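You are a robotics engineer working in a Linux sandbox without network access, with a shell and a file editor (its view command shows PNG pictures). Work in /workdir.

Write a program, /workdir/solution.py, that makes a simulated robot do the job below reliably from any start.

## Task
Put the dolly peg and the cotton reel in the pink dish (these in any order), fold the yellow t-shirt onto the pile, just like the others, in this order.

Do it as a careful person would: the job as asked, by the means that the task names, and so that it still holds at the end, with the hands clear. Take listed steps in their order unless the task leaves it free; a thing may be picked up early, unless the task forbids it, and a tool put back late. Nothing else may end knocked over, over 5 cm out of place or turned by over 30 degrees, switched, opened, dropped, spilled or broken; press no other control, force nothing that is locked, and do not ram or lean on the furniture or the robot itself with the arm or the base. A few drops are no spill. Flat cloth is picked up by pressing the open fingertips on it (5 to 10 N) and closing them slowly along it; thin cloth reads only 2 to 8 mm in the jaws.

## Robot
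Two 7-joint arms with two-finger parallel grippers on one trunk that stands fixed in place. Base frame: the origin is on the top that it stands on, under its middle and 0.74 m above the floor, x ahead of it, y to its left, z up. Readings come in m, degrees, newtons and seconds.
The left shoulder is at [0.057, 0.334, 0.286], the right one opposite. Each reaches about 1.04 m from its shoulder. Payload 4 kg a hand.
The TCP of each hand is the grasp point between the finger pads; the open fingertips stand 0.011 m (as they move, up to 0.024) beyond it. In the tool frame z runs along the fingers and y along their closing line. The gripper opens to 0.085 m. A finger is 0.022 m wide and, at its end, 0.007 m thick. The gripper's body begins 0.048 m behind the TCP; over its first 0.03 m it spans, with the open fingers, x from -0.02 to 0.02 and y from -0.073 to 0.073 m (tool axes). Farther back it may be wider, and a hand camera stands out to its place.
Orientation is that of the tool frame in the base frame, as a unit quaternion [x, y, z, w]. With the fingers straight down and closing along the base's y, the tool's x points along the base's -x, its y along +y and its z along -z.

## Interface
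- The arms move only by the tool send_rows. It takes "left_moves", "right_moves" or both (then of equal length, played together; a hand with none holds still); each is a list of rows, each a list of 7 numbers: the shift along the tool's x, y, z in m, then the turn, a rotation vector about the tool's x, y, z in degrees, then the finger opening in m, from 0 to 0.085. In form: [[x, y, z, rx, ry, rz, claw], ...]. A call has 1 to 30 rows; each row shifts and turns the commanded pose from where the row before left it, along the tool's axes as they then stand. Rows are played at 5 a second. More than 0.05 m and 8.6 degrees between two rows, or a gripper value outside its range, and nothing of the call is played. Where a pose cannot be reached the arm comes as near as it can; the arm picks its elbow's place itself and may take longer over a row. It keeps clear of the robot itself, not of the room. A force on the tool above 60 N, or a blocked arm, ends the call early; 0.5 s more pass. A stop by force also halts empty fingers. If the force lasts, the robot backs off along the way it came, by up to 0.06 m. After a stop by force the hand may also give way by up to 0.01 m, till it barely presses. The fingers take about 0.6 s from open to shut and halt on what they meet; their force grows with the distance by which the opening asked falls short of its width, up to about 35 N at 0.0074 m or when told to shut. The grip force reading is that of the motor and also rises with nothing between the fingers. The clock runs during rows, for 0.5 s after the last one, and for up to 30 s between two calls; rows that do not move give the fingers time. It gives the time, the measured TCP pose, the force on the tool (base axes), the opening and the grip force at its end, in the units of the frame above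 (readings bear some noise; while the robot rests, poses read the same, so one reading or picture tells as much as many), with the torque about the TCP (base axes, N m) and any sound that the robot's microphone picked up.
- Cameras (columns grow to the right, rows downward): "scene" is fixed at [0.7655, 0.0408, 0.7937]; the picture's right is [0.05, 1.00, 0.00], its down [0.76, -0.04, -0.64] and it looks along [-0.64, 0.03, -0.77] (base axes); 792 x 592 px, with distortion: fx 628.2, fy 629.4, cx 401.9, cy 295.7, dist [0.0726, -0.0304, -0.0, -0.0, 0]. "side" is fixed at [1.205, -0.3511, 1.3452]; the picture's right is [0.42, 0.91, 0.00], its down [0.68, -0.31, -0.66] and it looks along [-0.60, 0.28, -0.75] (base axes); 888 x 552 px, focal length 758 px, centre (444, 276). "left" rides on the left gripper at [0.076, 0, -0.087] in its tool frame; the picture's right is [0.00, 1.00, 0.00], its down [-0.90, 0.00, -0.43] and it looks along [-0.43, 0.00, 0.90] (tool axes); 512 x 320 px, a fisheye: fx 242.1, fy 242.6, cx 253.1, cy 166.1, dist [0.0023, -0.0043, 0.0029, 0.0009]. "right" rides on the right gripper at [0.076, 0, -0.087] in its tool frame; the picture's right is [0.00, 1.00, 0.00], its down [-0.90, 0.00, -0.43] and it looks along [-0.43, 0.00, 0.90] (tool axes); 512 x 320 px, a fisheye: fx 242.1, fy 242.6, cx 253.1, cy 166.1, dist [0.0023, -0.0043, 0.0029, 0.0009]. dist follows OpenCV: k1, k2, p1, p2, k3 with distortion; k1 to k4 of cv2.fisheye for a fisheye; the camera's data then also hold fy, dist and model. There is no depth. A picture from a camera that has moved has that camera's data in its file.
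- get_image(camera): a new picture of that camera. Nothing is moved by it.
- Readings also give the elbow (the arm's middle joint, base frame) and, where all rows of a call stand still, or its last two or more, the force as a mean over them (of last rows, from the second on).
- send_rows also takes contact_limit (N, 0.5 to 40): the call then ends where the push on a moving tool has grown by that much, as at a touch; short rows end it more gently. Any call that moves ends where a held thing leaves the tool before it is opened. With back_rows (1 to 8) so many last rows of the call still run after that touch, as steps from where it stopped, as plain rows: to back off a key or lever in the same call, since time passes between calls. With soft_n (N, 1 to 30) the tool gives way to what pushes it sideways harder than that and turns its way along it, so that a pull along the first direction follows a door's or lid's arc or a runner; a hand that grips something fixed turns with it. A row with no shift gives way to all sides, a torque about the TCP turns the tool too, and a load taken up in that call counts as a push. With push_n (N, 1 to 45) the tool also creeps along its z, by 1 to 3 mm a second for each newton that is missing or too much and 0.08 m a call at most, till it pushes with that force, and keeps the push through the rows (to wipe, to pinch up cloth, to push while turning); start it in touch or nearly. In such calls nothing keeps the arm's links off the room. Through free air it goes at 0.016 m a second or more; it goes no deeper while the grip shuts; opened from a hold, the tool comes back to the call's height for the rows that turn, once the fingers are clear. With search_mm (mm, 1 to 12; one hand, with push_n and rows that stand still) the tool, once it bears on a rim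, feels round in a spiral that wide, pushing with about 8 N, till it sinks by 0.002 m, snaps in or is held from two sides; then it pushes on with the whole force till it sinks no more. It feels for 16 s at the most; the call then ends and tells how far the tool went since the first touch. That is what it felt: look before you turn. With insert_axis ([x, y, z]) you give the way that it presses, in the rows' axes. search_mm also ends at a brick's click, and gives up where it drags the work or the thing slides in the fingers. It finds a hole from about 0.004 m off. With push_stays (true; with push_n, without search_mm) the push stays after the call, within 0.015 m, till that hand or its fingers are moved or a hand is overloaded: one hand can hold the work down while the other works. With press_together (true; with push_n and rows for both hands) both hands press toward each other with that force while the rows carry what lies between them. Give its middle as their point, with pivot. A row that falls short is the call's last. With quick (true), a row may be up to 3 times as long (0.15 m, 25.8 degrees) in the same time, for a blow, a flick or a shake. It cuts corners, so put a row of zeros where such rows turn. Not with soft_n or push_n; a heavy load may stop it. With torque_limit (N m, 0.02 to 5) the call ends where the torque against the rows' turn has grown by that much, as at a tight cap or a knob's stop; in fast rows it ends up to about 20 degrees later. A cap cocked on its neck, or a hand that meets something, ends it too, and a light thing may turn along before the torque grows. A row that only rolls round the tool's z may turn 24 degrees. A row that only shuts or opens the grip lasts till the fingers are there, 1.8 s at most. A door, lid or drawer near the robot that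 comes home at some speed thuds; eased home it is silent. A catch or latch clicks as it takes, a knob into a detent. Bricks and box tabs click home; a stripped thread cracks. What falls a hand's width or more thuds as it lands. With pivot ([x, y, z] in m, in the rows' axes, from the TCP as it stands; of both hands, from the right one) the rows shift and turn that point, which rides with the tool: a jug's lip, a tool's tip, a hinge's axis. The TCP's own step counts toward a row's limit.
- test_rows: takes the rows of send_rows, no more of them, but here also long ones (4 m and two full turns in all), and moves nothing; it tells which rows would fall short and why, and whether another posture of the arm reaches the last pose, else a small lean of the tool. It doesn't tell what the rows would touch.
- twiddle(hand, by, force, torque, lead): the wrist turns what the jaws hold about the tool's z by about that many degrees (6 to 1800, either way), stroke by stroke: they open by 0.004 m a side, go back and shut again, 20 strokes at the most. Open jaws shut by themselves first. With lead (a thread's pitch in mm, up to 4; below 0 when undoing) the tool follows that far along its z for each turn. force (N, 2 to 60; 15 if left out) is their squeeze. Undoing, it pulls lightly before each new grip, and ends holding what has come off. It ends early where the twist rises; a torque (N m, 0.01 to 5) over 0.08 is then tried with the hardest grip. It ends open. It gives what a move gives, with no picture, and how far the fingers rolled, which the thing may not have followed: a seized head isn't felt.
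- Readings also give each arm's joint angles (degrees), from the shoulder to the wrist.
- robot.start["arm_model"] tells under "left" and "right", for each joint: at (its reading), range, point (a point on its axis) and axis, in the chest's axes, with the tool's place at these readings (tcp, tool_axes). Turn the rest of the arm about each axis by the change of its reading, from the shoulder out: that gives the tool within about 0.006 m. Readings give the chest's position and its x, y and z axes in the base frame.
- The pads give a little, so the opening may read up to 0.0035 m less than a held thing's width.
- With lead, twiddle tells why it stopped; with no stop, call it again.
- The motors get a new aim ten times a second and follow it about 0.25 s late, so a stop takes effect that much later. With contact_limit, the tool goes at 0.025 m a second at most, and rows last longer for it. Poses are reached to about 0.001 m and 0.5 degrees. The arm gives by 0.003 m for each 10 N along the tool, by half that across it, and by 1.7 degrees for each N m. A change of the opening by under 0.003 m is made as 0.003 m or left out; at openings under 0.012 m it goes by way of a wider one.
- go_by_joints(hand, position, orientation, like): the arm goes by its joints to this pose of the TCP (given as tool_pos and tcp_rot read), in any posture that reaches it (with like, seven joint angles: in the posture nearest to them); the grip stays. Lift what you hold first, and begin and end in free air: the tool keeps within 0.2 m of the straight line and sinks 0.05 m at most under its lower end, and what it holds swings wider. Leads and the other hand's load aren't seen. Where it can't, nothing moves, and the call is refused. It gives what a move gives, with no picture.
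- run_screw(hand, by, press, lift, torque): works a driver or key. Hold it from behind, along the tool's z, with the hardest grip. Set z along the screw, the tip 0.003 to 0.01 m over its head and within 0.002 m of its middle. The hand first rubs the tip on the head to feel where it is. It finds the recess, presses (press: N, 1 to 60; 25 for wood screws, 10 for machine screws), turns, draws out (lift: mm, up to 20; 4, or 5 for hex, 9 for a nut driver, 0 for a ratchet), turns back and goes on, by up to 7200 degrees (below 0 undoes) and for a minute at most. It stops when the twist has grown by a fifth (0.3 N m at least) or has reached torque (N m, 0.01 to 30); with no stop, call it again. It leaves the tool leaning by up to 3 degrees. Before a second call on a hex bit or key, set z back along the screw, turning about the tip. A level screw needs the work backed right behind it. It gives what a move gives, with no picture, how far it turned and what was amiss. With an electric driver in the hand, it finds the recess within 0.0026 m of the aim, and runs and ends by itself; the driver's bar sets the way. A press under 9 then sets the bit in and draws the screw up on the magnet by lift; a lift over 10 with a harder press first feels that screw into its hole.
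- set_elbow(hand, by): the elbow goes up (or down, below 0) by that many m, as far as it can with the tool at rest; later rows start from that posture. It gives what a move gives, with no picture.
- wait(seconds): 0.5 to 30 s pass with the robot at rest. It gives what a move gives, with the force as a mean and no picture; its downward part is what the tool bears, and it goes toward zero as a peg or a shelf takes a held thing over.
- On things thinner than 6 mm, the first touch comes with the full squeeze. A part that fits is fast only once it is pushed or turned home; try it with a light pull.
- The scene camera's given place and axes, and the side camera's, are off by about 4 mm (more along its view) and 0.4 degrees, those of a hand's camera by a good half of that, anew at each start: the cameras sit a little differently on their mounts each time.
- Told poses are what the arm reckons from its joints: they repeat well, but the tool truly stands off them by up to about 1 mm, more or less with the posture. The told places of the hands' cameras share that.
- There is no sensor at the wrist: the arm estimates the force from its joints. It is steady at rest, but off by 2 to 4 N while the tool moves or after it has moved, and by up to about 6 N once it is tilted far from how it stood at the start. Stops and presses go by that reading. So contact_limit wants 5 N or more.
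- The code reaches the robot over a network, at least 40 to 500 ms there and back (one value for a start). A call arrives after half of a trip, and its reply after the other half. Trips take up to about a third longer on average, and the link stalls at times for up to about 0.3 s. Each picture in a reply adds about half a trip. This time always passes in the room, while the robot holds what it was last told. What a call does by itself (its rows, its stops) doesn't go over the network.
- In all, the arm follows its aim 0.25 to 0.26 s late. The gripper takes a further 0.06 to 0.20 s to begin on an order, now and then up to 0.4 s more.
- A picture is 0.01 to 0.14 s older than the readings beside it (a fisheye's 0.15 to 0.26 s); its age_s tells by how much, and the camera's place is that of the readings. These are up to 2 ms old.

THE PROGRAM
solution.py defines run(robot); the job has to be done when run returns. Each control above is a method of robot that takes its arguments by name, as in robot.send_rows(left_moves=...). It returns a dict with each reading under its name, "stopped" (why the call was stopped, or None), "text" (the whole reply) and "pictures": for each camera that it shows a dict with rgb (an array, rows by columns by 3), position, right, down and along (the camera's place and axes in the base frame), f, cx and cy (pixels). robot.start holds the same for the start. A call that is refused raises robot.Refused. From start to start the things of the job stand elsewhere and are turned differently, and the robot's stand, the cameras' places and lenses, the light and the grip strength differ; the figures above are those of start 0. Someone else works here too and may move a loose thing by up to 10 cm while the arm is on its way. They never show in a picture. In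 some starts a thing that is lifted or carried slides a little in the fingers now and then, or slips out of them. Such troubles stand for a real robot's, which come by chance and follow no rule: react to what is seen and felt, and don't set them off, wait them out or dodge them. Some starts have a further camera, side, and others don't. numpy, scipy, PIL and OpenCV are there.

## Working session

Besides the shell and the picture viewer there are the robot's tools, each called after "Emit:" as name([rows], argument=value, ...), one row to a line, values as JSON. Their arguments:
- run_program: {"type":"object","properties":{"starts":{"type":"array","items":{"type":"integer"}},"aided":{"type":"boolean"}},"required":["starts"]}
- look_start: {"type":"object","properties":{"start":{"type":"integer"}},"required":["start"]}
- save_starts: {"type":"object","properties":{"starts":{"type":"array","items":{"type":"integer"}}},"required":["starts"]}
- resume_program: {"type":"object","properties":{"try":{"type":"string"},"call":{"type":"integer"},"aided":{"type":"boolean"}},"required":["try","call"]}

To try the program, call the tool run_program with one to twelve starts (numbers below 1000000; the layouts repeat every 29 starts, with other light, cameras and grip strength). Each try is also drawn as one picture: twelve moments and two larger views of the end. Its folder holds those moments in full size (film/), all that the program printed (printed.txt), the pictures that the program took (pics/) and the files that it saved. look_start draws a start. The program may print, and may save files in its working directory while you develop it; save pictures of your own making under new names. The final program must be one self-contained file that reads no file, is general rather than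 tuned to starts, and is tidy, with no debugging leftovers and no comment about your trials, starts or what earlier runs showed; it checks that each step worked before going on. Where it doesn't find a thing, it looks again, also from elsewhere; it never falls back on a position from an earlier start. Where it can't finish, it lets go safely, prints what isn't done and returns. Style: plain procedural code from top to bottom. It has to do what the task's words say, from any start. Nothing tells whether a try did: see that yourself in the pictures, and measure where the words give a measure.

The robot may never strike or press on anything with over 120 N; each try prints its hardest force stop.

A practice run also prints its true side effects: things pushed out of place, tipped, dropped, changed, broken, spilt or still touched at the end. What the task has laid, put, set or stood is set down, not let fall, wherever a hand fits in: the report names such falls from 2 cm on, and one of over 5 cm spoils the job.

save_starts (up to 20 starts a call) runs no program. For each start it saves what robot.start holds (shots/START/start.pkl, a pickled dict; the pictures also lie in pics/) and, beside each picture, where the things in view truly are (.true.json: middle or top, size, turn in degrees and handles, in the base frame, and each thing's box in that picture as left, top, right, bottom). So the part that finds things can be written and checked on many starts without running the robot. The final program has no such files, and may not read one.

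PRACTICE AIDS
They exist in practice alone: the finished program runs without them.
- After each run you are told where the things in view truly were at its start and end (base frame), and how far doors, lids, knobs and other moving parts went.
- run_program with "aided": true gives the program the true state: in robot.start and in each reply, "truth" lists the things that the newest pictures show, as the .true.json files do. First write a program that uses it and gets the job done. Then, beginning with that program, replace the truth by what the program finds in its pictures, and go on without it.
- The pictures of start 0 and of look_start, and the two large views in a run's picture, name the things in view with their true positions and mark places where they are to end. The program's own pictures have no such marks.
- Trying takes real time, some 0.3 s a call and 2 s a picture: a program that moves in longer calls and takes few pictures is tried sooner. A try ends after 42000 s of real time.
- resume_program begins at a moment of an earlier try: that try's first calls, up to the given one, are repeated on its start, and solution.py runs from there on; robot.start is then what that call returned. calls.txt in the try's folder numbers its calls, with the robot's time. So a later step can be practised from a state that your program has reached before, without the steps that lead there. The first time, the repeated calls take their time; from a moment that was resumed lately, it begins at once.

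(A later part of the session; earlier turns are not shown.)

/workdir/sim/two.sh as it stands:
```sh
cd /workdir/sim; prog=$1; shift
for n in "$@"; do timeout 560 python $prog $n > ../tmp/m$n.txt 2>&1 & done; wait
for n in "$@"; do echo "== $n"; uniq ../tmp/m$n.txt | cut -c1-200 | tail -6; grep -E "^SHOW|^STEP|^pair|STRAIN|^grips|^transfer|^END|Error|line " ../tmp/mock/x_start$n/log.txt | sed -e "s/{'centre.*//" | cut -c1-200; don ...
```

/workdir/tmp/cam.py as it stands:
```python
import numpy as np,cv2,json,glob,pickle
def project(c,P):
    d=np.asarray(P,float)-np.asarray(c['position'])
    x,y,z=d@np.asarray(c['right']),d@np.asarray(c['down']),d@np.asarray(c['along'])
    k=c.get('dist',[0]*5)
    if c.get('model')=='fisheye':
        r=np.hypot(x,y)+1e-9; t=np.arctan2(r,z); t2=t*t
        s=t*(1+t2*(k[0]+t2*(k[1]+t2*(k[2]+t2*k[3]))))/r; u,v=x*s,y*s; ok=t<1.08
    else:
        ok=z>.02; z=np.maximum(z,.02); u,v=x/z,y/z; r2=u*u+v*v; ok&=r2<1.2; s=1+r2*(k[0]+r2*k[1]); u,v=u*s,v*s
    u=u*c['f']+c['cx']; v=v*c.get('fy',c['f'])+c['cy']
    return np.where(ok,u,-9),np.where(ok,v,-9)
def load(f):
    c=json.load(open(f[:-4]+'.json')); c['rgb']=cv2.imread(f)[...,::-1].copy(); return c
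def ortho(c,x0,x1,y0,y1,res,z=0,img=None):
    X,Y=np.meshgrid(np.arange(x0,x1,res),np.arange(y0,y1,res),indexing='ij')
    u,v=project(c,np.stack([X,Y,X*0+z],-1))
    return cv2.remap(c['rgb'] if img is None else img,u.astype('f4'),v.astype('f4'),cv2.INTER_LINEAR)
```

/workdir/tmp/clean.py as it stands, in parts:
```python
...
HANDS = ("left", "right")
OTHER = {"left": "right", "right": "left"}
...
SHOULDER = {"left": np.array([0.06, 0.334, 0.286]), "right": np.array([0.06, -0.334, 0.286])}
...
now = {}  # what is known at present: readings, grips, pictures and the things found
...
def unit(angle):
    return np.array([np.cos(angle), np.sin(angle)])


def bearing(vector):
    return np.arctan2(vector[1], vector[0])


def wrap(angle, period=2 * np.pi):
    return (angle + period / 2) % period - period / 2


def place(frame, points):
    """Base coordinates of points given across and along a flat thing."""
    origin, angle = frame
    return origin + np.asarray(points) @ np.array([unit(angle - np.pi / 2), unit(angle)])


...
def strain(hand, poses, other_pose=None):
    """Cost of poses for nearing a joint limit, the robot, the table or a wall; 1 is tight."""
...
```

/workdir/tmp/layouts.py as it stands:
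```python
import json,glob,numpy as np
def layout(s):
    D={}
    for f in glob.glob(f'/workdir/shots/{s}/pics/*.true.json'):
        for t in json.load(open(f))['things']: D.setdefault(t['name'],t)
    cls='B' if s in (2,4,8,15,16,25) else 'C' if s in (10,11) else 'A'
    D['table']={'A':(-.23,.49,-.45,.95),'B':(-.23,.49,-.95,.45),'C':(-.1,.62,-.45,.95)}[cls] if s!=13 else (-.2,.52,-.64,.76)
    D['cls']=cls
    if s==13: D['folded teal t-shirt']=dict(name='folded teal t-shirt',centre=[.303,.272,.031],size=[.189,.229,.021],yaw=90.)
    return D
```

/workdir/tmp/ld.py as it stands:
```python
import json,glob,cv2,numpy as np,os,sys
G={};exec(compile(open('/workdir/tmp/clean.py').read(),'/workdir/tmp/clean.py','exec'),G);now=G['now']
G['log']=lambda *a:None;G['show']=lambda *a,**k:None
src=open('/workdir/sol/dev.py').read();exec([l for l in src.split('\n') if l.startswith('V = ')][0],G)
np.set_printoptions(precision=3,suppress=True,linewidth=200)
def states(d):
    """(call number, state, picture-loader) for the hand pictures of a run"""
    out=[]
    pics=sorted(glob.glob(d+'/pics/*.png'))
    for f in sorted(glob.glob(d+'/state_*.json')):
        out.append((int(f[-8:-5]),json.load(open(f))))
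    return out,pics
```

```bash
cd /workdir/tmp; cat ../sim/mock.py; python - <<'E'
import json,glob,numpy as np
for n in range(29):
    T={}
    for f in glob.glob(f'/workdir/shots/{n}/pics/*.true.json')+glob.glob(f'/workdir/shots/{n}/*.true.json'):
        d=json.load(open(f));d=d if isinstance(d,list) else d.get('things',[])
        for t in d:T[t['name']]=t
    g=lambda k:(np.round(T[k]['centre'][:2],2).tolist(),T[k].get('yaw_deg',T[k].get('turn'))) if k in T else None
    print(n,g('folded teal t-shirt'),g('pink dish'),g('yellow t-shirt'))
print(T['folded teal t-shirt'],T['yellow t-shirt'])
E
```

```text
import sys,os,pickle,copy,time,numpy as np,cv2
sys.path[:0]=['/workdir/sim','/workdir/tmp']
from scipy.spatial.transform import Rotation as Rot
from cloth import Cloth,draw,HALF
from cam import project
from layouts import layout
HANDS=('left','right')
class Refused(Exception): pass
def ext(w): return np.interp(w,[0,.02,.04,.06,.085],[.024,.0238,.0225,.019,.011])
def boxmesh(c,half,yaw):
    a=np.radians(yaw);R=np.array([[np.cos(a),-np.sin(a),0],[np.sin(a),np.cos(a),0],[0,0,1]]);return obox(np.array(c),R,half)
def obox(c,R,half):
    o=[]
    for k in range(3):
        for s in(-1,1):
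            q=np.zeros((4,3));q[:,k]=s;q[:,(k+1)%3]=[1,1,-1,-1];q[:,(k+2)%3]=[1,-1,-1,1];q=c+(q*half)@R.T;o+=[q[[0,1,2]],q[[0,2,3]]]
    return np.array(o)
class Mock:
    Refused=Refused
    def __init__(s,n=13,c=.017,mut=.6,muc=.6,seed=0,state=None,out='/workdir/tmp/mock',quiet=False):
        s.rng=np.random.RandomState(seed);s.out=out;s.quiet=quiet;s.st=st=pickle.load(open(f'/workdir/shots/{n%29}/start.pkl','rb'));s.L=L=layout(n%29)
        s.hold={};s.cl=Cloth(c,mut,muc);s.t=0;s.film=[];s.calls=0
        s.p={h:np.array(st[h+'_tool_pos'],float) for h in HANDS};s.R={h:Rot.from_quat(st[h+'_tcp_rot']) for h in HANDS};s.w={h:.085 for h in HANDS};s.g={h:None for h in HANDS};s.w0={h:.085 for h in HANDS}
        t=L['table'];s.tab=([(t[0]+t[1])/2,(t[2]+t[3])/2,-.02],[(t[1]-t[0])/2,(t[3]-t[2])/2,.02],0)
        P=L['folded teal t-shirt'];s.pile=([*P['centre'][:2],.021],[.0945,.1145,.021],P['yaw'])
        s.cl.boxes([s.tab,s.pile]+[([.06,y,0],[.045,.045,.3],0) for y in(.33,-.33)]+[([-.03,0,0],[.045,.045,.3],0)])
        if state is not None: s.cl.X[:,:3]=state
        else: s.heap(L['yellow t-shirt']['centre'][:2],seed)
        s.awake=-9
        s.start=dict(st);s.start.update(s.read());s.start['pictures']=st['pictures']
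    def heap(s,at,seed):
        f='/workdir/sim/heap%d.npy'%seed
        if not os.path.exists(f):
            c=Cloth(.017,.6,.6);c.boxes([([0,0,-.02],[2,2,.02],0)]);r=np.random.RandomState(seed);i=[r.randint(c.n)];p=c.X[i,:3].astype(float);p[0,2]=.55;c.advance(600,i,p);c.advance(300,i,p)
            for z in np.linspace(.5,.07,8): c.advance(70,i,np.array([[*(p[0,:2]+r.randn(2)*.035),z]]))
            c.advance(300);np.save(f,c.X[:,:3])
        X=np.load(f);X[:,:2]+=at-X[:,:2].mean(0);s.cl.X[:,:3]=X
    def flat(s,origin,yaw,up=1):
        a=np.radians(yaw);v=np.array([np.cos(a),np.sin(a)]);u=up*np.array([v[1],-v[0]]);s.cl.X[:,:2]=origin+s.cl.U[:,:1]*u+s.cl.U[:,1:]*v;s.cl.X[:,2]=.002;s.cl.V[:]=0
    def truth(s):
        X=s.cl.X[:,:3].astype(float);a=s.cl.at
        T=[dict(name='yellow t-shirt',centre=X.mean(0).round(3).tolist(),own_corners=X[[a(.15,.42),a(-.15,.42),a(-.255,.076),a(.255,.076)]].round(3).tolist(),neck=X[a(0,.018)].round(3).tolist(),lies_open=0,top_z=float(X[:,2].max()))]
        return T+[v for k,v in s.L.items() if isinstance(v,dict) and 'yellow' not in k]
    def read(s,stopped=None):
        r=dict(time=round(s.t,2),stopped=stopped,text='',pictures={},truth=s.truth())
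        for h in HANDS:
            r.update({h+'_tool_pos':s.p[h].round(4).tolist(),h+'_tcp_rot':s.R[h].as_quat().round(4).tolist(),h+'_force':[0,0,0],h+'_opening':max(s.w[h],.004 if s.g[h] else 0),h+'_finger_force':20.,h+'_joint angles':[0]*7,h+'_elbow':[0,0,0]})
        return r
    def tip(s,h): return s.p[h]+s.R[h].apply([0,0,ext(s.w[h])])
    def catch(s,h):
        X=s.cl.X[:,:3].astype(float);tip=s.tip(h);y=s.R[h].apply([0,1,0]);x=np.cross(y,[0,0,-1]);w=s.w[h]
        d=X-tip;a,b=d@x,d@y;k=np.where((abs(a)<.0135)&(abs(b)<w/2+.004)&(d[:,2]>-.012)&(d[:,2]<.05))[0]
        if len(k): s.g[h]=dict(ids=k,a=a[k],b=b[k],z=X[k,2]-X[k,2].min(),w=w,loc=s.R[h].inv().apply(d[k]),R=s.R[h],x=x,y=y)
    def held(s,h):
        g=s.g[h];half=g['w']/2+.004;f=np.clip(s.w[h]/g['w'],0,1);b=g['b'];lay=np.minimum(g['z'],.012)
        q=g['a'][:,None]*g['x']+(b*max(f,.12)+np.sign(b)*lay*.4*(1-f))[:,None]*g['y'];q[:,2]=(half-abs(b))*np.sqrt(1-f*f)+g['z']*f+lay*(1-f)*.5
        return s.tip(h)+s.R[h].apply(g['R'].inv().apply(q))
    def run(s,T,goal):
        n=max(1,int(round(T/.04)));P0=dict(s.p);R0=dict(s.R);W0=dict(s.w)
        for k in range(1,n+1):
            for h,(p,R,w) in goal.items():
                s.p[h]=P0[h]+(p-P0[h])*k/n;s.R[h]=R0[h]*Rot.from_rotvec((R0[h].inv()*R).as_rotvec()*k/n)
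                if w<s.w[h]-1e-4 and not s.g[h] and s.w[h]>.015 and s.tip(h)[2]<.09: s.catch(h)
                if w>s.w[h] and s.w[h]>.008: s.g[h]=None
                s.w[h]+=np.clip(w-s.w[h],-.0055,.0055);s.rigid(h,w)
            s.sim(10)
    def rigid(s,h,w):
        tip=s.p[h]+s.R[h].apply([0,0,.024]);x=s.R[h].apply([0,1,0]);yaw=np.degrees(np.arctan2(x[1],x[0]));k=s.hold.get(h)
        if k:
            t=s.L[k[0]]
            if w>k[3]: del s.hold[h];print('   put',k[0],np.round(t['centre'],3));t['centre'][2]=t['size'][2]/2+.002;return
            old=np.array(t['centre']),t['yaw'];t['centre']=(s.p[h]+s.R[h].apply(k[1])).tolist();t['yaw']=yaw+k[2];s.w[h]=k[3]
            if 'dish' in k[0]:
                for n in('dolly peg','cotton reel'):
                    o=s.L[n];d=np.array(o['centre'])-old[0]
                    if np.hypot(*d[:2])<.06: o['centre']=(t['centre']+Rot.from_euler('z',t['yaw']-old[1],degrees=True).apply(d)).tolist();o['yaw']+=t['yaw']-old[1]
        elif w<s.w[h] and tip[2]<.03:
            for n,wd in(('dolly peg',.015),('cotton reel',.031),('pink dish',.005)):
                t=s.L.get(n)
                if not t: continue
                d=Rot.from_euler('z',-t['yaw'],degrees=True).apply(tip-t['centre'])
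                if s.w[h]<wd+.006 and (np.hypot(*d[:2])<.012 if wd>.01 else abs(max(abs(d[0])-.047,abs(d[1])-.072))<.008): s.hold[h]=(n,s.R[h].inv().apply(t['centre']-s.p[h]),t['yaw']-yaw,wd);break
    def sim(s,n):
        H=[h for h in HANDS if s.g[h]];s.t+=n*.004
        if H: s.cl.advance(n,np.concatenate([s.g[h]['ids'] for h in H]),np.concatenate([s.held(h) for h in H]));s.awake=s.t
        elif s.t-getattr(s,'awake',0)<1.5: s.cl.advance(n)
    def floor(s,h):
        t=s.tip(h);c,half,yaw=s.pile;a=np.radians(yaw);d=t[:2]-c[:2]
        return .042 if abs(d@[np.cos(a),np.sin(a)])<half[0] and abs(d@[-np.sin(a),np.cos(a)])<half[1] else 0
    def send_rows(s,left_moves=None,right_moves=None,push_n=None,quick=False,**kw):
        M={h:np.array(m,float) for h,m in zip(HANDS,(left_moves,right_moves)) if m is not None};n={len(m) for m in M.values()};s.calls+=1
        if len(n)!=1 or not 1<=max(n)<=30: raise Refused('row count')
        for m in M.values():
            k=3 if quick else 1
            if np.linalg.norm(m[:,:3],axis=1).max()>.0499*k or np.linalg.norm(m[:,3:6],axis=1).max()>8.6*k or m[:,6].min()<0 or m[:,6].max()>.085: raise Refused('row too long')
        if push_n:
            s.run(.3,{h:(s.p[h]+[0,0,s.floor(h)+.003-s.tip(h)[2]],s.R[h],s.w[h]) for h in M})
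        for k in range(max(n)):
            goal={h:(s.p[h]+s.R[h].apply(m[k,:3]),s.R[h]*Rot.from_rotvec(np.radians(m[k,3:6])),m[k,6]) for h,m in M.items()}
            s.run(.2,goal);s.check()
        s.run(.64,{h:(s.p[h],s.R[h],M[h][-1,6]) for h in M});s.t-s.awake<2 and s.frame()
        return s.read()
    def check(s):
        for h in HANDS:
            if s.tip(h)[2]<s.floor(h)-.006: print('  !! tip below surface',h,s.tip(h).round(3))
        if all(s.g.values()):
            a,b=(s.g[h]['ids'] for h in HANDS);d=np.linalg.norm(s.cl.U[a][:,None]-s.cl.U[b],axis=2).min();e=np.linalg.norm(s.tip('left')-s.tip('right'))
            if e>d+.035: print('  !! overstretch %.3f of %.3f'%(e,d))
    def go_by_joints(s,hand,position,orientation,like=None):
        s.p[hand]=np.array(position);s.R[hand]=Rot.from_quat(orientation);return s.read()
    def wait(s,seconds): s.run(seconds,{});return s.read()
    def mesh(s,skip=None):
        X=s.cl.X[:,:3].astype(float);T=[X[s.cl.T]];N=np.cross(T[0][:,1]-T[0][:,0],T[0][:,2]-T[0][:,0]);C=[np.tile([215,170,20.],(len(N),1))]
        def add(t,col): T.append(t);C.append(np.tile(np.array(col,float),(len(t),1)))
        for h in HANDS:
            R=s.R[h].as_matrix()
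            for sg in(-1,1): add(obox(s.p[h]+R@[0,sg*(s.w[h]/2+.004),ext(s.w[h])-.035],R,[.011,.0035,.035]),(40,40,40))
            if h!=skip: add(obox(s.p[h]+R@[0,0,-.1],R,[.03,.045,.05]),(50,50,50))
        for n,col in (('dolly peg',(200,170,115)),('cotton reel',(200,170,115)),('pink dish',(215,125,160))):
            t=s.L.get(n)
            if not t: continue
            c,z=np.array(t['centre']),np.array(t['size'])/2
            if 'dish' in n:
                a=np.radians(t['yaw']);u=np.array([np.cos(a),np.sin(a),0]);v=np.array([-u[1],u[0],0])
                for k in(-1,1): add(boxmesh(c+k*u*.047,[.003,.075,.0175],t['yaw']),col);add(boxmesh(c+k*v*.072,[.05,.003,.0175],t['yaw']),col)
                for i in(-2,-1,0,1,2):
                    for j in(-1,0,1): add(boxmesh(c*[1,1,0]+u*j*.03+v*i*.028-[0,0,.004],[.016,.015,.002],t['yaw']),col)
            elif 'peg' in n:
                a=np.radians(t['yaw'])
                for k in(-1,0,1): add(boxmesh(c+k*.032*np.array([np.cos(a),np.sin(a),0]),[.016,.008,.008],t['yaw']),col)
            else:
                for yaw in(0,30,60):
                    add(boxmesh(c,[.0105,.0105,.015],yaw),(40,90,170))
                    for k in(-1,1): add(boxmesh(c+[0,0,k*.018],[.012,.012,.003],yaw),col)
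        return np.concatenate(T),np.concatenate(C)
    def render(s,c,W,H,skip=None):
        im=np.zeros((H,W,3),'u1');im[:]=(165,120,80);pos=np.array(c['position'])
        def poly(P,col):
            P=np.concatenate([np.linspace(a,b,30) for a,b in zip(P,np.roll(P,-1,0))]);d=P-pos;x,y,z=d@c['right'],d@c['down'],d@c['along']
            if c.get('model')=='fisheye': r=np.hypot(x,y)+1e-9;k=np.arctan2(r,z)/r
            else: k=1/np.maximum(z,.05)
            cv2.fillPoly(im,[(np.c_[x*k*c['f']+c['cx'],y*k*c.get('fy',c['f'])+c['cy']]*8).astype('i4')],col,8,3)
        t=s.L['table'];poly(np.array([[t[0],t[2],0],[t[1],t[2],0],[t[1],t[3],0],[t[0],t[3],0.]]),(205,205,205))
        q=boxmesh(*s.pile)[-2:];poly(np.r_[q[0],q[1][2:]],(50,160,145))
        T,C=s.mesh(skip);N=np.cross(T[:,1]-T[:,0],T[:,2]-T[:,0]);N/=np.linalg.norm(N,axis=1)[:,None]+1e-12;sh=.45+.55*abs(N@[.3,.3,.9])
        U=s.cl.U[s.cl.T];m=U.mean(1);n=len(m);sg=np.sign((U[:,1,0]-U[:,0,0])*(U[:,2,1]-U[:,0,1])-(U[:,1,1]-U[:,0,1])*(U[:,2,0]-U[:,0,0]));C[:n][(abs(m[:,0])<.04)&(abs(m[:,1]-.19)<.025)&(sg*((T[:n].mean(1)-pos)*N[:n]).sum(1)<0)]=(50,100,180)
        u,v=project(c,T);ok=(u!=-9).all(1);uv=(np.stack([u,v],-1)*8).astype('i4');D=(T.mean(1)-pos);D=np.linalg.norm(D,axis=1)
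        for k in np.argsort(-D):
            if ok[k]: cv2.fillConvexPoly(im,uv[k],tuple(map(float,C[k]*sh[k])),8,3)
        return im
    def get_image(s,camera):
        c={k:v for k,v in s.st['pictures'][camera if camera in s.st['pictures'] else 'scene'].items() if k!='rgb'};H,W=s.st['pictures'][camera if camera in s.st['pictures'] else 'scene']['rgb'].shape[:2]
        if camera in HANDS:
            R=s.R[camera];c.update(position=s.p[camera]+R.apply([.076,0,-.087]),right=R.apply([0,1,0]),down=R.apply([-.903,0,-.43]),along=R.apply([-.43,0,.903]))
        s.run(.3,{});c['rgb']=s.render(c,W,H,camera);s.pics=getattr(s,'pics',0)+1;cv2.imwrite('pic%03d_%s.png'%(s.pics,camera),c['rgb'][...,::-1]);return dict(pictures={camera:c},stopped=None,text='',truth=s.truth(),time=s.t)
    def view(s,centre=None,el=50,f=520):
        X=s.cl.X[:,:3].mean(0) if centre is None else np.array(centre);e=np.radians(el);al=np.array([-np.cos(e),0,-np.sin(e)])
        c=dict(position=X-al*.9,right=np.array([0,1,0.]),down=np.cross(al,[0,1,0.]),along=al,f=f,cx=200,cy=160);im=s.render(c,400,320)[...,::-1].copy()
        cv2.putText(im,'%d t=%.1f'%(s.calls,s.t),(250,14),0,.5,(255,0,0),1);return im
    def frame(s): s.film.append(s.view())
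0 ([0.26, 0.54], None) ([0.2, -0.18], None) ([0.2, 0.22], None)
1 None ([0.24, -0.11], None) ([0.24, 0.32], None)
2 ([0.29, -0.0], None) ([0.12, -0.61], None) ([0.23, -0.25], None)
3 None None ([0.12, 0.16], None)
4 ([0.24, -0.03], None) ([0.16, -0.52], None) ([0.27, -0.35], None)
5 ([0.29, 0.52], None) ([0.18, -0.19], None) ([0.16, 0.2], None)
6 ([0.26, 0.54], None) ([0.17, -0.02], None) ([0.23, 0.14], None)
7 ([0.32, 0.4], None) ([0.23, -0.15], None) ([0.27, 0.13], None)
8 ([0.21, 0.06], None) ([0.32, -0.6], None) ([0.2, -0.15], None)
9 ([0.27, 0.4], None) ([0.25, -0.11], None) ([0.22, 0.18], None)
10 ([0.22, -0.05], None) ([0.2, 0.56], None) ([0.21, 0.19], None)
11 ([0.23, 0.04], None) ([0.23, 0.67], None) ([0.24, 0.29], None)
12 ([0.26, 0.6], None) None ([0.26, 0.25], None)
13 None ([0.22, -0.39], None) ([0.23, 0.03], None)
14 ([0.2, 0.54], None) ([0.11, -0.12], None) ([0.21, 0.31], None)
15 ([0.23, 0.11], None) None ([0.25, -0.33], None)
16 ([0.24, -0.02], None) ([0.19, -0.57], None) ([0.22, -0.25], None)
17 ([0.2, 0.55], None) ([0.22, -0.16], None) ([0.26, 0.28], None)
18 None ([0.16, -0.09], None) ([0.27, 0.24], None)
19 None ([0.15, -0.2], None) ([0.2, 0.14], None)
20 ([0.29, 0.47], None) ([0.14, -0.11], None) ([0.2, 0.23], None)
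21 None ([0.21, -0.19], None) ([0.22, 0.26], None)
22 None ([0.37, 0.0], None) ([0.26, 0.26], None)
23 ([0.2, 0.54], None) ([0.12, -0.18], None) ([0.24, 0.28], None)
24 ([0.23, 0.48], None) ([0.23, -0.06], None) ([0.24, 0.24], None)
25 None ([0.24, -0.59], None) ([0.22, -0.25], None)
26 None ([0.22, -0.07], None) ([0.16, 0.19], None)
27 ([0.28, 0.6], None) ([0.21, -0.11], None) ([0.22, 0.3], None)
28 None None ([0.26, 0.23], None)Traceback (most recent call last):
  File "<stdin>", line 9, in <module>
KeyError: 'folded teal t-shirt'
```

```bash
cd /workdir/tmp; python - <<'E'
from layouts import layout
import numpy as np
for n in range(29):
    L=layout(n);g=lambda k:(np.round(L[k]['centre'][:2],2).tolist(),round(L[k]['yaw'])) if k in L else None
    print(n,'pile',g('folded teal t-shirt'),'dish',g('pink dish'),'shirt',g('yellow t-shirt')[0],'table',np.round(L['table'],2))
print(L['folded teal t-shirt']);print(L['yellow t-shirt'])
E
grep -h "^pile" ../runs/012_start*/log.txt; for s in 0 1 2 3 5 6 7 9 10 12 13 22; do echo $s $(head -c 300 ../runs/012_start$s/printed.txt | tr '\n' ' '); done
```

```text
pile [0.269 0.537] -1.5000000000000002
pile [0.16  0.601] 345.0
pile [ 0.218 -0.049] 178.5
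pile [0.267 0.606] 4.5
pile [0.311 0.273] 345.0
pile [0.297 0.005] 31.5
pile [0.322 0.61 ] 352.5
pile [0.143 0.541] 328.5
pile [0.303 0.518] 345.0
pile [0.263 0.54 ] 6.0
pile [0.321 0.403] 353.99999999999994
pile [0.272 0.403] 18.0
0 reel True peg True room True [ 0.22 -0.38] failed put_on_pile
1 reel True peg True room True [ 0.33 -0.32] ~~~~~~~~~~~~~~~^^^^^^^^^^^^^^^^^^^^^^^^^^^^^^^^^^^^^^^^^^^^^^^^^^^^^^^^^^^^^^^^^^^^^^^^^^^ File "solution.py", line 1241, in call if _time.time() - _T0 > V.get('limit', 7000): raise TimeoutError
2 reel True peg True room True [ 0.12 -0.77] note(robot.send_rows(**rows, **options))["stopped"] ~~~~~~~~~~~~~~~^^^^^^^^^^^^^^^^^^^ File "solution.py", line 1241, in call if _time.time() - _T0 > V.get('limit', 7000): raise TimeoutError
3 reel False peg True room True [ 0.32 -0.37] ~~~~~~~~~~~~~~~^^^^^^^^^^^^^^^^^^^^^^^^^^^^^^^^^^^^^^^^^^^^^^^^^^^^^^^^^^^^^^^^^^^^^^^^^^^ File "solution.py", line 1241, in call if _time.time() - _T0 > V.get('limit', 7000): raise TimeoutError
5 reel True peg True room True [ 0.3 -0.37] note(robot.send_rows(**rows, **options))["stopped"] ~~~~~~~~~~~~~~~^^^^^^^^^^^^^^^^^^^ File "solution.py", line 1241, in call if _time.time() - _T0 > V.get('limit', 7000): raise TimeoutError
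6 reel True peg True room True [ 0.35 -0.35] res'][best[1]]; cv2.imwrite(name + '_cam.png', p['rgb'][..., ::-1]) ~~~~~~~~~~~~~~~^^^^^^^^^^^^^^^^ File "solution.py", line 1241, in call if _time.time() - _T0 > V.get('limit', 7000): raise TimeoutError
7 reel True peg True room True [ 0.3 -0.39] failed fold_in_half
9 reel True peg True room True [ 0.25 -0.4 ] ~~~~~~~~~~~~~~~^^^^^^^^^^^^^^^^^^^^^^^^^^^^^^^^^^^^^^^^^^^^^^^^^^^^^^^^^^^^^^^^^^^^^^^^^^^ File "solution.py", line 1241, in call if _time.time() - _T0 > V.get('limit', 7000): raise TimeoutError
10 reel True peg True room True [0.2 0.7] ~~~~~~~~~~~~~~~^^^^^^^^^^^^^^^^^^^^^^^^^^^^^^^^^^^^^^^^^^^^^^^^^^^^^^^^^^^^^^^^^^^^^^^^^^^ File "solution.py", line 1241, in call if _time.time() - _T0 > V.get('limit', 7000): raise TimeoutError
12 reel True peg True room True [ 0.3 -0.35] ~~~~~~~~~~~~~~~^^^^^^^^^^^^^^^^^^^^^^^^^^^^^^^^^^^^^^^^^^^^^^^^^^^^^^^^^^^^^^^^^^^^^^^^^^^ File "solution.py", line 1241, in call if _time.time() - _T0 > V.get('limit', 7000): raise TimeoutError
13 reel True peg True room True [ 0.22 -0.49] note(robot.send_rows(**rows, **options))["stopped"] ~~~~~~~~~~~~~~~^^^^^^^^^^^^^^^^^^^ File "solution.py", line 1241, in call if _time.time() - _T0 > V.get('limit', 7000): raise TimeoutError
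22 reel True peg True room True [ 0.38 -0.36] ~~~~~~~~~~~~~~~^^^^^^^^^^^^^^^^^^^^^^^^^^^^^^^^^^^^^^^^^^^^^^^^^^^^^^^^^^^^^^^^^^^^^^^^^^^ File "solution.py", line 1241, in call if _time.time() - _T0 > V.get('limit', 7000): raise TimeoutErrorTraceback (most recent call last):
  File "<stdin>", line 5, in <module>
  File "<stdin>", line 4, in <lambda>
KeyError: 'yaw'
```

```bash
cd /workdir/tmp; cat layouts.py; python - <<'E'
from layouts import layout
import numpy as np
for n in range(29):
    L=layout(n);g=lambda k:(np.round(L[k]['centre'][:2],2).tolist(),round(L[k].get('yaw',0))) if k in L else None
    print(n,'pile',g('folded teal t-shirt'),'dish',g('pink dish'),'shirt',g('yellow t-shirt')[0],'table',np.round(L['table'],2))
print(L['folded teal t-shirt']);print(L['yellow t-shirt'])
E
```

```text
import json,glob,numpy as np
def layout(s):
    D={}
    for f in glob.glob(f'/workdir/shots/{s}/pics/*.true.json'):
        for t in json.load(open(f))['things']: D.setdefault(t['name'],t)
    cls='B' if s in (2,4,8,15,16,25) else 'C' if s in (10,11) else 'A'
    D['table']={'A':(-.23,.49,-.45,.95),'B':(-.23,.49,-.95,.45),'C':(-.1,.62,-.45,.95)}[cls] if s!=13 else (-.2,.52,-.64,.76)
    D['cls']=cls
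    if s==13: D['folded teal t-shirt']=dict(name='folded teal t-shirt',centre=[.303,.272,.031],size=[.189,.229,.021],yaw=90.)
    return D
0 pile ([0.26, 0.54], 88) dish ([0.2, -0.18], 81) shirt [0.2, 0.22] table [-0.23  0.49 -0.45  0.95]
1 pile None dish ([0.24, -0.11], -123) shirt [0.24, 0.32] table [-0.23  0.49 -0.45  0.95]
2 pile ([0.29, -0.0], 121) dish ([0.12, -0.61], 77) shirt [0.23, -0.25] table [-0.23  0.49 -0.95  0.45]
3 pile None dish None shirt [0.12, 0.16] table [-0.23  0.49 -0.45  0.95]
4 pile ([0.24, -0.03], 103) dish ([0.16, -0.52], 106) shirt [0.27, -0.35] table [-0.23  0.49 -0.95  0.45]
5 pile ([0.29, 0.52], 76) dish ([0.18, -0.19], 55) shirt [0.16, 0.2] table [-0.23  0.49 -0.45  0.95]
6 pile ([0.26, 0.54], 96) dish ([0.17, -0.02], 75) shirt [0.23, 0.14] table [-0.23  0.49 -0.45  0.95]
7 pile ([0.32, 0.4], 83) dish ([0.23, -0.15], -23) shirt [0.27, 0.13] table [-0.23  0.49 -0.45  0.95]
8 pile ([0.21, 0.06], 73) dish ([0.32, -0.6], -79) shirt [0.2, -0.15] table [-0.23  0.49 -0.95  0.45]
9 pile ([0.27, 0.4], 106) dish ([0.25, -0.11], -176) shirt [0.22, 0.18] table [-0.23  0.49 -0.45  0.95]
10 pile ([0.22, -0.05], -92) dish ([0.2, 0.56], -119) shirt [0.21, 0.19] table [-0.1   0.62 -0.45  0.95]
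11 pile ([0.23, 0.04], -77) dish ([0.23, 0.67], -104) shirt [0.24, 0.29] table [-0.1   0.62 -0.45  0.95]
12 pile ([0.26, 0.6], 91) dish None shirt [0.26, 0.25] table [-0.23  0.49 -0.45  0.95]
13 pile ([0.3, 0.27], 90) dish ([0.22, -0.39], 121) shirt [0.23, 0.03] table [-0.2   0.52 -0.64  0.76]
14 pile ([0.2, 0.54], 72) dish ([0.11, -0.12], 107) shirt [0.21, 0.31] table [-0.23  0.49 -0.45  0.95]
15 pile ([0.23, 0.11], 112) dish None shirt [0.25, -0.33] table [-0.23  0.49 -0.95  0.45]
16 pile ([0.24, -0.02], 103) dish ([0.19, -0.57], 117) shirt [0.22, -0.25] table [-0.23  0.49 -0.95  0.45]
17 pile ([0.2, 0.55], 100) dish ([0.22, -0.16], 136) shirt [0.26, 0.28] table [-0.23  0.49 -0.45  0.95]
18 pile None dish ([0.16, -0.09], -174) shirt [0.27, 0.24] table [-0.23  0.49 -0.45  0.95]
19 pile None dish ([0.15, -0.2], 74) shirt [0.2, 0.14] table [-0.23  0.49 -0.45  0.95]
20 pile ([0.29, 0.47], 102) dish ([0.14, -0.11], 114) shirt [0.2, 0.23] table [-0.23  0.49 -0.45  0.95]
21 pile None dish ([0.21, -0.19], 173) shirt [0.22, 0.26] table [-0.23  0.49 -0.45  0.95]
22 pile None dish ([0.37, 0.0], -108) shirt [0.26, 0.26] table [-0.23  0.49 -0.45  0.95]
23 pile ([0.2, 0.54], 57) dish ([0.12, -0.18], 83) shirt [0.24, 0.28] table [-0.23  0.49 -0.45  0.95]
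24 pile ([0.23, 0.48], 92) dish ([0.23, -0.06], 26) shirt [0.24, 0.24] table [-0.23  0.49 -0.45  0.95]
25 pile None dish ([0.24, -0.59], -33) shirt [0.22, -0.25] table [-0.23  0.49 -0.95  0.45]
26 pile None dish ([0.22, -0.07], -50) shirt [0.16, 0.19] table [-0.23  0.49 -0.45  0.95]
27 pile ([0.28, 0.6], 63) dish ([0.21, -0.11], 129) shirt [0.22, 0.3] table [-0.23  0.49 -0.45  0.95]
28 pile None dish None shirt [0.26, 0.23] table [-0.23  0.49 -0.45  0.95]Traceback (most recent call last):
  File "<stdin>", line 6, in <module>
KeyError: 'folded teal t-shirt'
```

View /workdir/tmp/a.png

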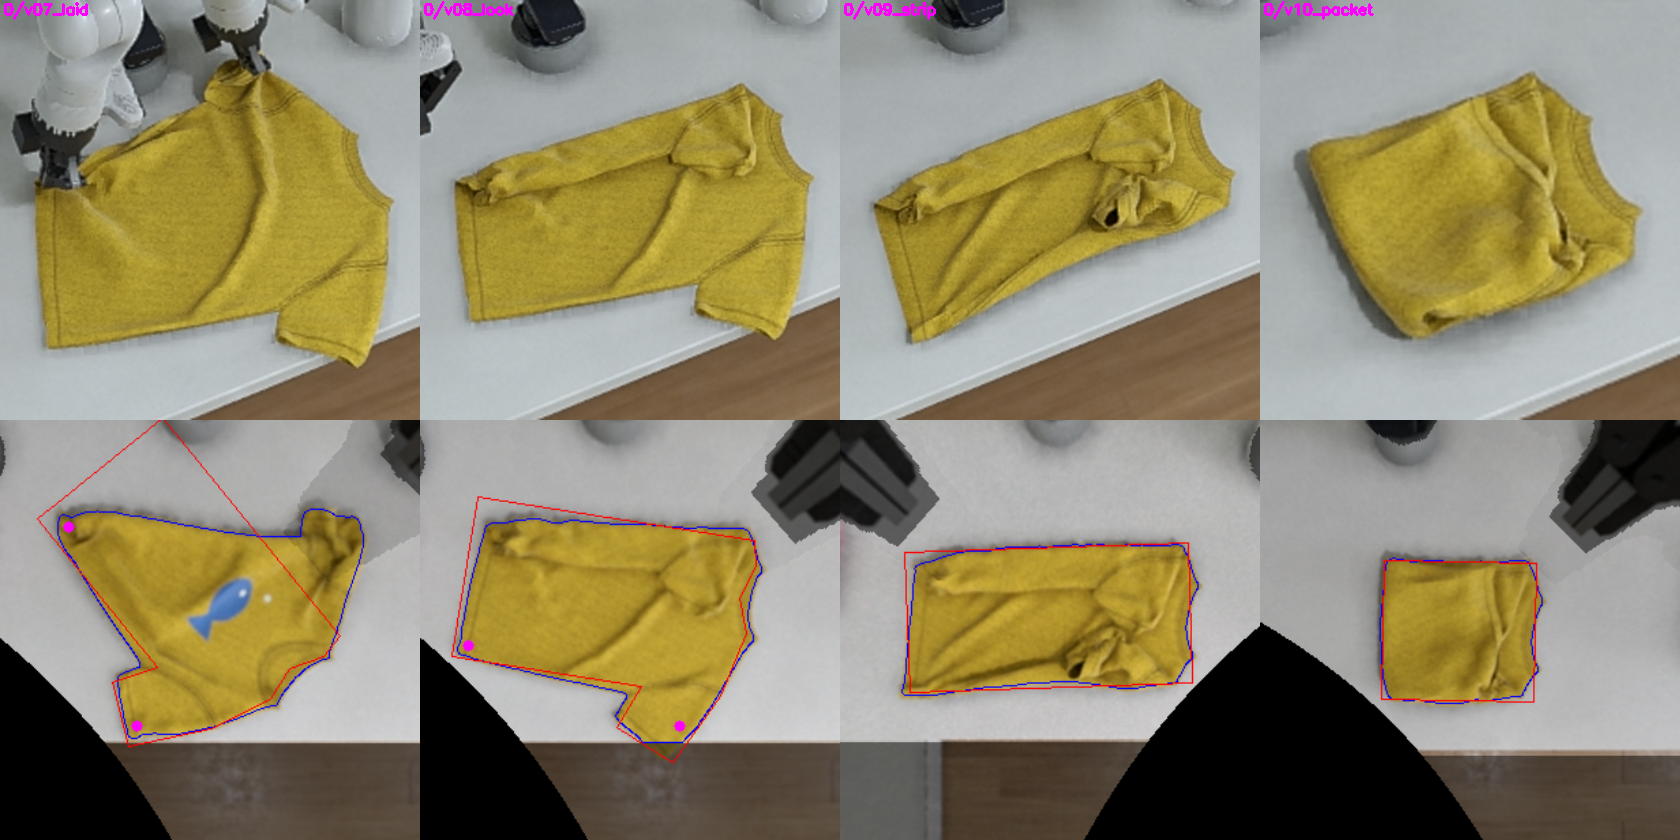

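```bash
cd /workdir/sim; sed -i "s/    G\['shirt'\](robot,(G\['put_on_pile'\],))/    try: G['shirt'](robot,(G['put_on_pile'],))\n    except Exception as e: print('EXC',e)/" go4.py; V="dict(deep=.018,open=.05)" sh two.sh go4.py 0 2; cd ../tmp; python -c "
import cv2,numpy as np
cv2.imwrite('a.png',np.vstack([cv2.imread(f'mock/x_start{n}/side.png') for n in (0,2)]))"
```

```text
== 0
sim 24 real 12 calls 10
SHOW packet 0.170 0.206 1.00 
transfer 0.10
SHOW over 
STEP put_on_pile True
SHOW end 0.216 0.246 0.86 
END [-0.004  0.009] 2.0000000000000027
== 2
sim 23 real 15 calls 10
SHOW packet 0.172 0.210 0.99 
transfer 0.19
SHOW over 
STEP put_on_pile True
SHOW end 0.205 0.253 0.89 
END [-0.004  0.005] 1.8283348083496103
```

View /workdir/tmp/a.png

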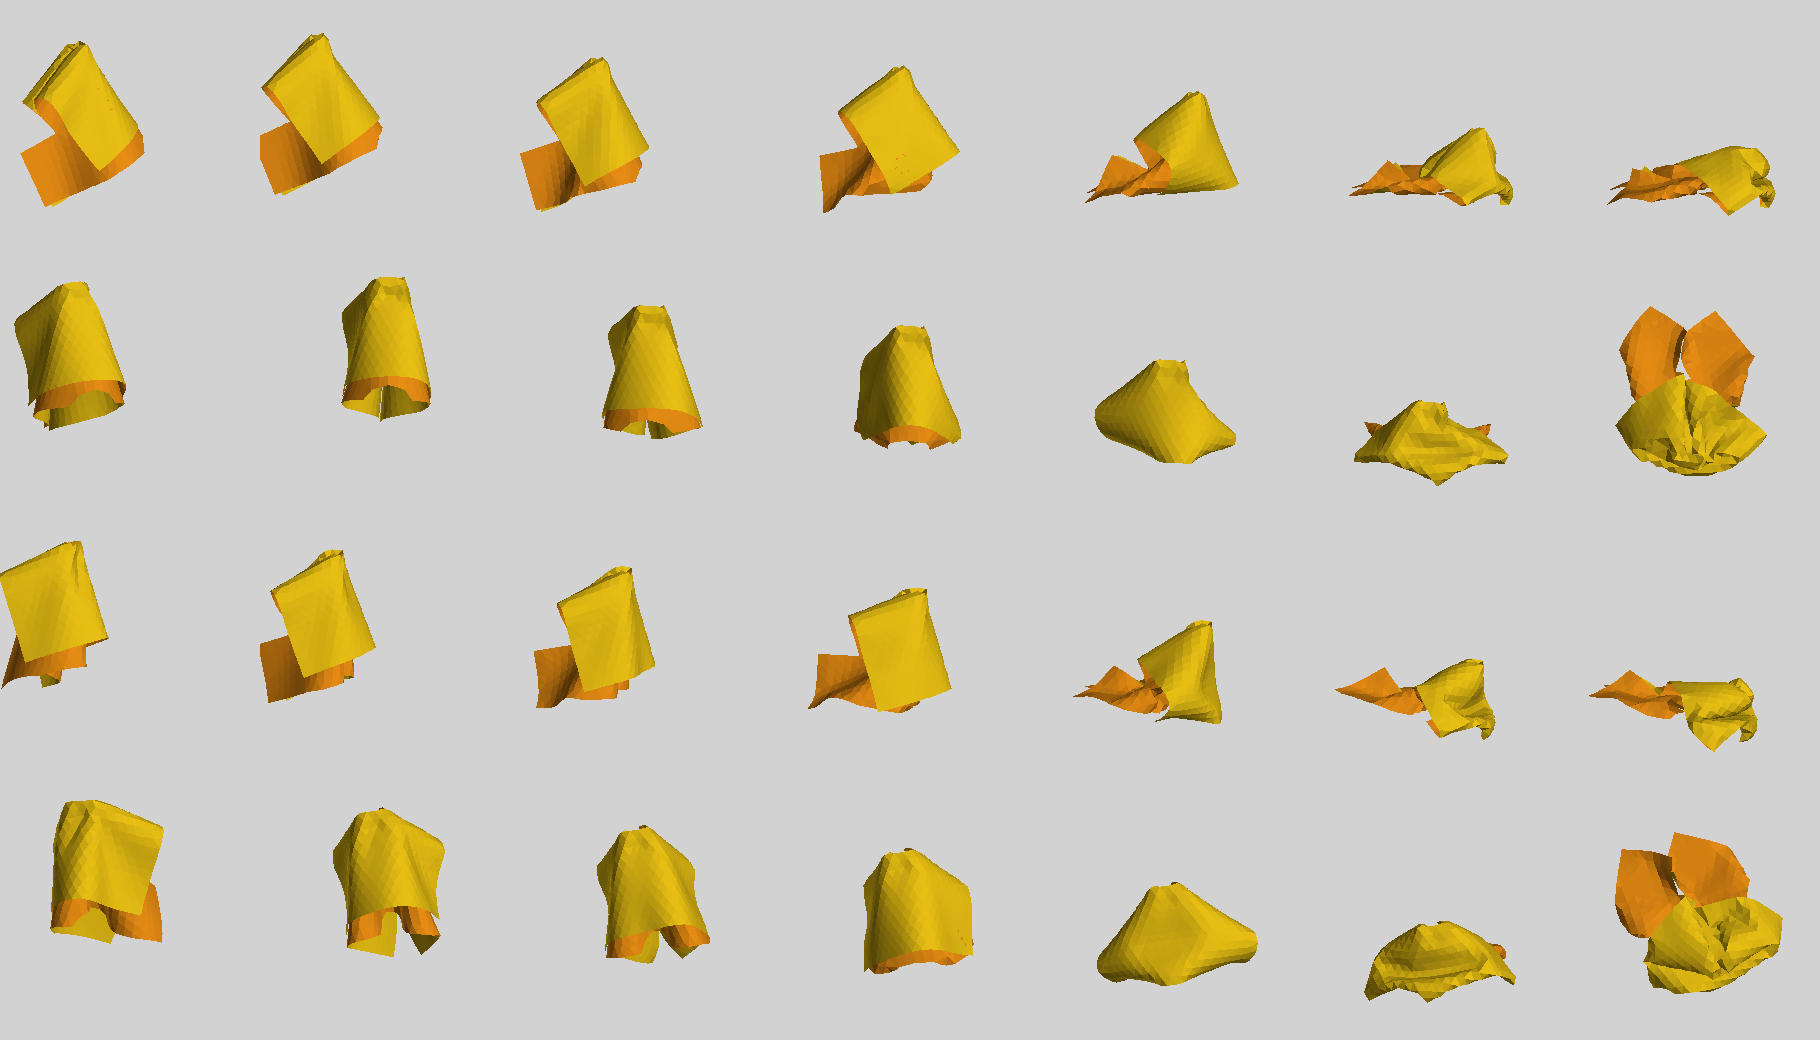

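```bash
cd /workdir; grep -H "^pile" runs/0*/log.txt | sed -e 's/runs\///' -e 's/\/log.txt:pile//' | awk '{split($1,a,"start"); k=a[2]%29; L[k]=$0} END{for(k in L) print k, L[k]}' | sort -n; grep -H "^table" runs/0*/log.txt | sed -e 's/runs\///' -e 's/\/log.txt:table//' -e 's/array//g' | awk '{split($1,a,"start"); k=a[2]%29; L[k]=$0} END{for(k in L) print k, L[k]}' | sort -n
```

```text
0 012_start0 [0.269 0.537] -1.5000000000000002
1 012_start1 [0.16  0.601] 345.0
2 012_start2 [0.297 0.005] 31.5
3 012_start3 [0.143 0.541] 328.5
4 009_start4 [ 0.238 -0.032] 16.5
5 012_start5 [0.303 0.518] 345.0
6 012_start6 [0.263 0.54 ] 6.0
7 012_start7 [0.321 0.403] 353.99999999999994
8 009_start8 [0.21  0.071] 343.5
9 012_start9 [0.272 0.403] 18.0
10 012_start10 [ 0.218 -0.049] 178.5
11 009_start11 [0.233 0.042] 195.0
12 012_start12 [0.267 0.606] 4.5
13 012_start13 [0.311 0.273] 345.0
22 012_start22 [0.322 0.61 ] 352.5
26 009_start26 [0.243 0.52 ] 21.0
0 012_start0 (([-0.22, -0.45]), ([0.49 , 0.942])) (([-0.24, -0.47]), ([0.74 , 0.972]))
1 012_start1 (([-0.216, -0.398]), ([0.494, 1.002])) (([-0.236, -0.418]), ([0.744, 1.032]))
2 012_start2 (([-0.216, -0.942]), ([0.494, 0.454])) (([-0.236, -0.962]), ([0.744, 0.484]))
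3 012_start3 (([-0.268, -0.494]), ([0.442, 0.902])) (([-0.288, -0.514]), ([0.692, 0.932]))
4 009_start4 (([-0.16 , -0.946]), ([0.49 , 0.454])) (([-0.2  , -0.986]), ([0.74 , 0.494]))
5 012_start5 (([-0.22 , -0.446]), ([0.49 , 0.954])) (([-0.24 , -0.466]), ([0.74 , 0.984]))
6 012_start6 (([-0.22 , -0.446]), ([0.49 , 0.946])) (([-0.24 , -0.466]), ([0.74 , 0.976]))
7 012_start7 (([-0.22 , -0.546]), ([0.49 , 0.846])) (([-0.24 , -0.566]), ([0.74 , 0.876]))
8 009_start8 (([-0.16, -0.85]), ([0.49 , 0.546])) (([-0.2 , -0.89]), ([0.74 , 0.586]))
9 012_start9 (([-0.224, -0.546]), ([0.486, 0.854])) (([-0.244, -0.566]), ([0.736, 0.884]))
10 012_start10 (([-0.088, -0.546]), ([0.622, 0.842])) (([-0.108, -0.566]), ([0.642, 0.872]))
11 009_start11 (([-0.16 , -0.446]), ([0.622, 0.942])) (([-0.2  , -0.486]), ([0.642, 0.982]))
12 012_start12 (([-0.216, -0.446]), ([0.494, 0.942])) (([-0.236, -0.466]), ([0.744, 0.972]))
13 012_start13 (([-0.22 , -0.642]), ([0.49 , 0.762])) (([-0.24 , -0.662]), ([0.74 , 0.792]))
22 012_start22 (([-0.22 , -0.454]), ([0.49 , 0.946])) (([-0.24 , -0.474]), ([0.74 , 0.976]))
26 009_start26 (([-0.16 , -0.498]), ([0.442, 0.894])) (([-0.2  , -0.538]), ([0.692, 0.934]))
```

```bash
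cd /workdir/tmp; cat > piles.py <<'E'
PILES={0:(.269,.537,-1.5),1:(.16,.601,-15),2:(.297,.005,31.5),3:(.143,.541,-31.5),4:(.238,-.032,16.5),5:(.303,.518,-15),6:(.263,.54,6),7:(.321,.403,-6),8:(.21,.071,-16.5),9:(.272,.403,18),10:(.218,-.049,178.5),11:(.233,.042,195),12:(.267,.606,4.5),13:(.311,.273,-15),22:(.322,.61,-7.5),26:(.243,.52,21),
14:(.2,.54,-18),15:(.23,.11,22),16:(.24,-.02,13),17:(.2,.55,10),20:(.29,.47,12),23:(.2,.54,-33),24:(.23,.48,2),27:(.28,.6,-27)}
def table(n):
    import numpy as np
    lo={1:-.4,2:-.945,3:-.495,4:-.945,7:-.546,8:-.85,9:-.546,10:-.546,13:-.642,26:-.498,15:-.85,16:-.945,25:-.945}.get(n,-.446)
    f=.442 if n in(3,26) else .622 if n in(10,11) else .49
    T=(np.array([f-.71,lo]),np.array([f,lo+1.39]));return T,(T[0]-.02,T[1]+[.02 if f>.6 else .25,.03])
E
cat > feas.py <<'E'
from ld import *
from piles import *
globals().update({k:G[k] for k in 'place unit strain HANDS OTHER bearing wrap SHOULDER'.split()})
st=np.radians(np.arange(-66,67,6));LE=np.stack(np.meshgrid(st,st),-1).reshape(-1,2);LE=LE[np.linalg.norm(LE,axis=1)<1.2]
def cands(h,p,hd,offs,level):
    o=[];out=bearing(p[:2]-SHOULDER[h][:2])
    for f in offs:
        a=out+wrap(hd+np.radians(f)-out,np.pi)
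        for b in (a,a-np.pi*np.sign(a-out)):
            L=np.radians(np.arange(-60,61,4))[:,None]*unit(b) if level else LE
            o.append(np.c_[np.tile([*p,b],(len(L),1)),L,np.full(len(L),f)])
    return np.vstack(o)
def best(P,hd,offs=(0,),level=False):
    C={h:cands(h,np.array(P[h]),hd,offs,level) for h in HANDS};res=[]
    ex={h:.3*(C[h][:,4:6]**2).sum(1)+(C[h][:,6]/60)**2 for h in HANDS}
    for first in HANDS:
        c=strain(first,C[first][:,:6],np.r_[.4,0,9,0,0,0])+ex[first];I=np.argsort(c)
        for i in I[[0,3,10,25]]:
            k={first:i};s={}
            for h in [OTHER[first],first]*2:
                c=strain(h,C[h][:,:6],C[OTHER[h]][k[OTHER[h]],:6]);k[h]=np.argmin(c+ex[h]);s[h]=c[k[h]]
            res.append((sum(s[h]+ex[h][k[h]] for h in HANDS),max(s.values()),{h:C[h][k[h]] for h in HANDS}))
    t,m,k=min(res,key=lambda e:e[0]);return '%.2f '%m+' '.join('%s(%4.0f|%3.0f %3.0f)'%(h[0],k[h][6],*np.degrees(k[h][4:6])) for h in HANDS)
if __name__=='__main__':
  for n,(x,y,a) in sorted(PILES.items()):
    now['table'],now['room']=table(n);pile=(np.array([x,y]),np.radians(a));o=[]
    for v,z in((.13,.25),(-.085,.065)):
        p=place(pile,[[-.065,v],[.065,v]]);p=p[np.argsort(-p[:,1])]
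        o.append(best({'left':[*p[0],z],'right':[*p[1],z]},pile[1]+np.pi/2,(-30,0,30)))
    print(n,(x,y,a),' || '.join(o))
E
time python feas.py
```

```text
0 (0.269, 0.537, -1.5) 0.00 l(   0|  0   0) r(   0| 18  36) || 0.00 l(   0|  6  -6) r(   0| -6  24)
1 (0.16, 0.601, -15) 0.00 l(   0|  0   0) r(   0|  0  42) || 0.09 l(   0|  0   0) r(   0|-30  42)
2 (0.297, 0.005, 31.5) 0.00 l(   0|  0 -12) r(   0|  0   0) || 0.00 l(   0| 12   0) r(   0|  0   0)
3 (0.143, 0.541, -31.5) 0.00 l(   0|  0  -6) r(   0|  0  24) || 0.07 l(   0|  0   0) r(   0|-48  42)
4 (0.238, -0.032, 16.5) 0.00 l(   0|  0  -6) r(   0|  0   0) || 0.00 l(   0|  0  -6) r(   0|-24  12)
5 (0.303, 0.518, -15) 0.00 l(   0|  0   0) r(   0| 12  30) || 0.03 l(   0|  0  -6) r(   0| -6  24)
6 (0.263, 0.54, 6) 0.00 l(   0|  0   0) r(   0| 24  36) || 0.00 l(   0|  0  -6) r(   0| -6  24)
7 (0.321, 0.403, -6) 0.00 l(   0| -6  -6) r(   0| 12  18) || 0.00 l(   0|  0 -18) r(   0|  0  12)
8 (0.21, 0.071, -16.5) 0.00 l(   0|  0   0) r(   0|  0  12) || 0.00 l(   0|-30  -6) r(   0|  0  12)
9 (0.272, 0.403, 18) 0.00 l(   0|  0   0) r(   0| 12  24) || 0.00 l(   0|-18 -12) r(   0| -6   0)
10 (0.218, -0.049, 178.5) 0.00 l(   0|-12 -18) r(   0|  6   6) || 0.00 l(   0|  0   0) r(   0|  0   6)
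11 (0.233, 0.042, 195) 0.01 l(   0| 12 -12) r(   0| -6   0) || 0.00 l(   0|  0  -6) r(   0|  0   0)
12 (0.267, 0.606, 4.5) 0.00 l(   0|  0   0) r(   0| 24  48) || 0.00 l(   0|  0   0) r(   0| -6  36)
13 (0.311, 0.273, -15) 0.00 l(   0|  0 -12) r(   0|  0  18) || 0.00 l(   0|-12 -12) r(   0|  6  12)
14 (0.2, 0.54, -18) 0.00 l(   0|  0   0) r(   0|  0  30) || 0.02 l(   0|  0   0) r(   0|-24  30)
15 (0.23, 0.11, 22) 0.00 l(   0|  0   0) r(   0|  0   6) || 0.00 l(   0| 48   6) r(   0|  0   0)
16 (0.24, -0.02, 13) 0.00 l(   0|  0  -6) r(   0|  0   0) || 0.00 l(   0|-12  -6) r(   0| -6   0)
17 (0.2, 0.55, 10) 0.00 l(   0|  0   0) r(   0|  6  42) || 0.03 l(   0|  0   0) r(   0|-36  30)
20 (0.29, 0.47, 12) 0.00 l(   0|  0   0) r(   0| 12  36) || 0.00 l(   0| -6  -6) r(   0|-12  12)
22 (0.322, 0.61, -7.5) 0.00 l(   0|  0   0) r(   0| 24  48) || 0.00 l(   0|  0   0) r(   0|  0  42)
23 (0.2, 0.54, -33) 0.00 l(   0|  0  -6) r(   0|  6  24) || 0.00 l(   0|  0   0) r(   0|-30  42)
24 (0.23, 0.48, 2) 0.00 l(   0|  0   0) r(   0|  6  30) || 0.05 l(   0| -6  -6) r(   0|-42  24)
26 (0.243, 0.52, 21) 0.00 l(   0|  0   0) r(   0| 18  42) || 0.01 l(   0| -6  -6) r(   0|-12  18)
27 (0.28, 0.6, -27) 0.00 l(   0|  0   0) r(   0| 18  36) || 0.00 l(   0|  0   0) r(   0|-12  48)
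real	1m25.864s
user	1m3.482s
sys	0m9.979s
```

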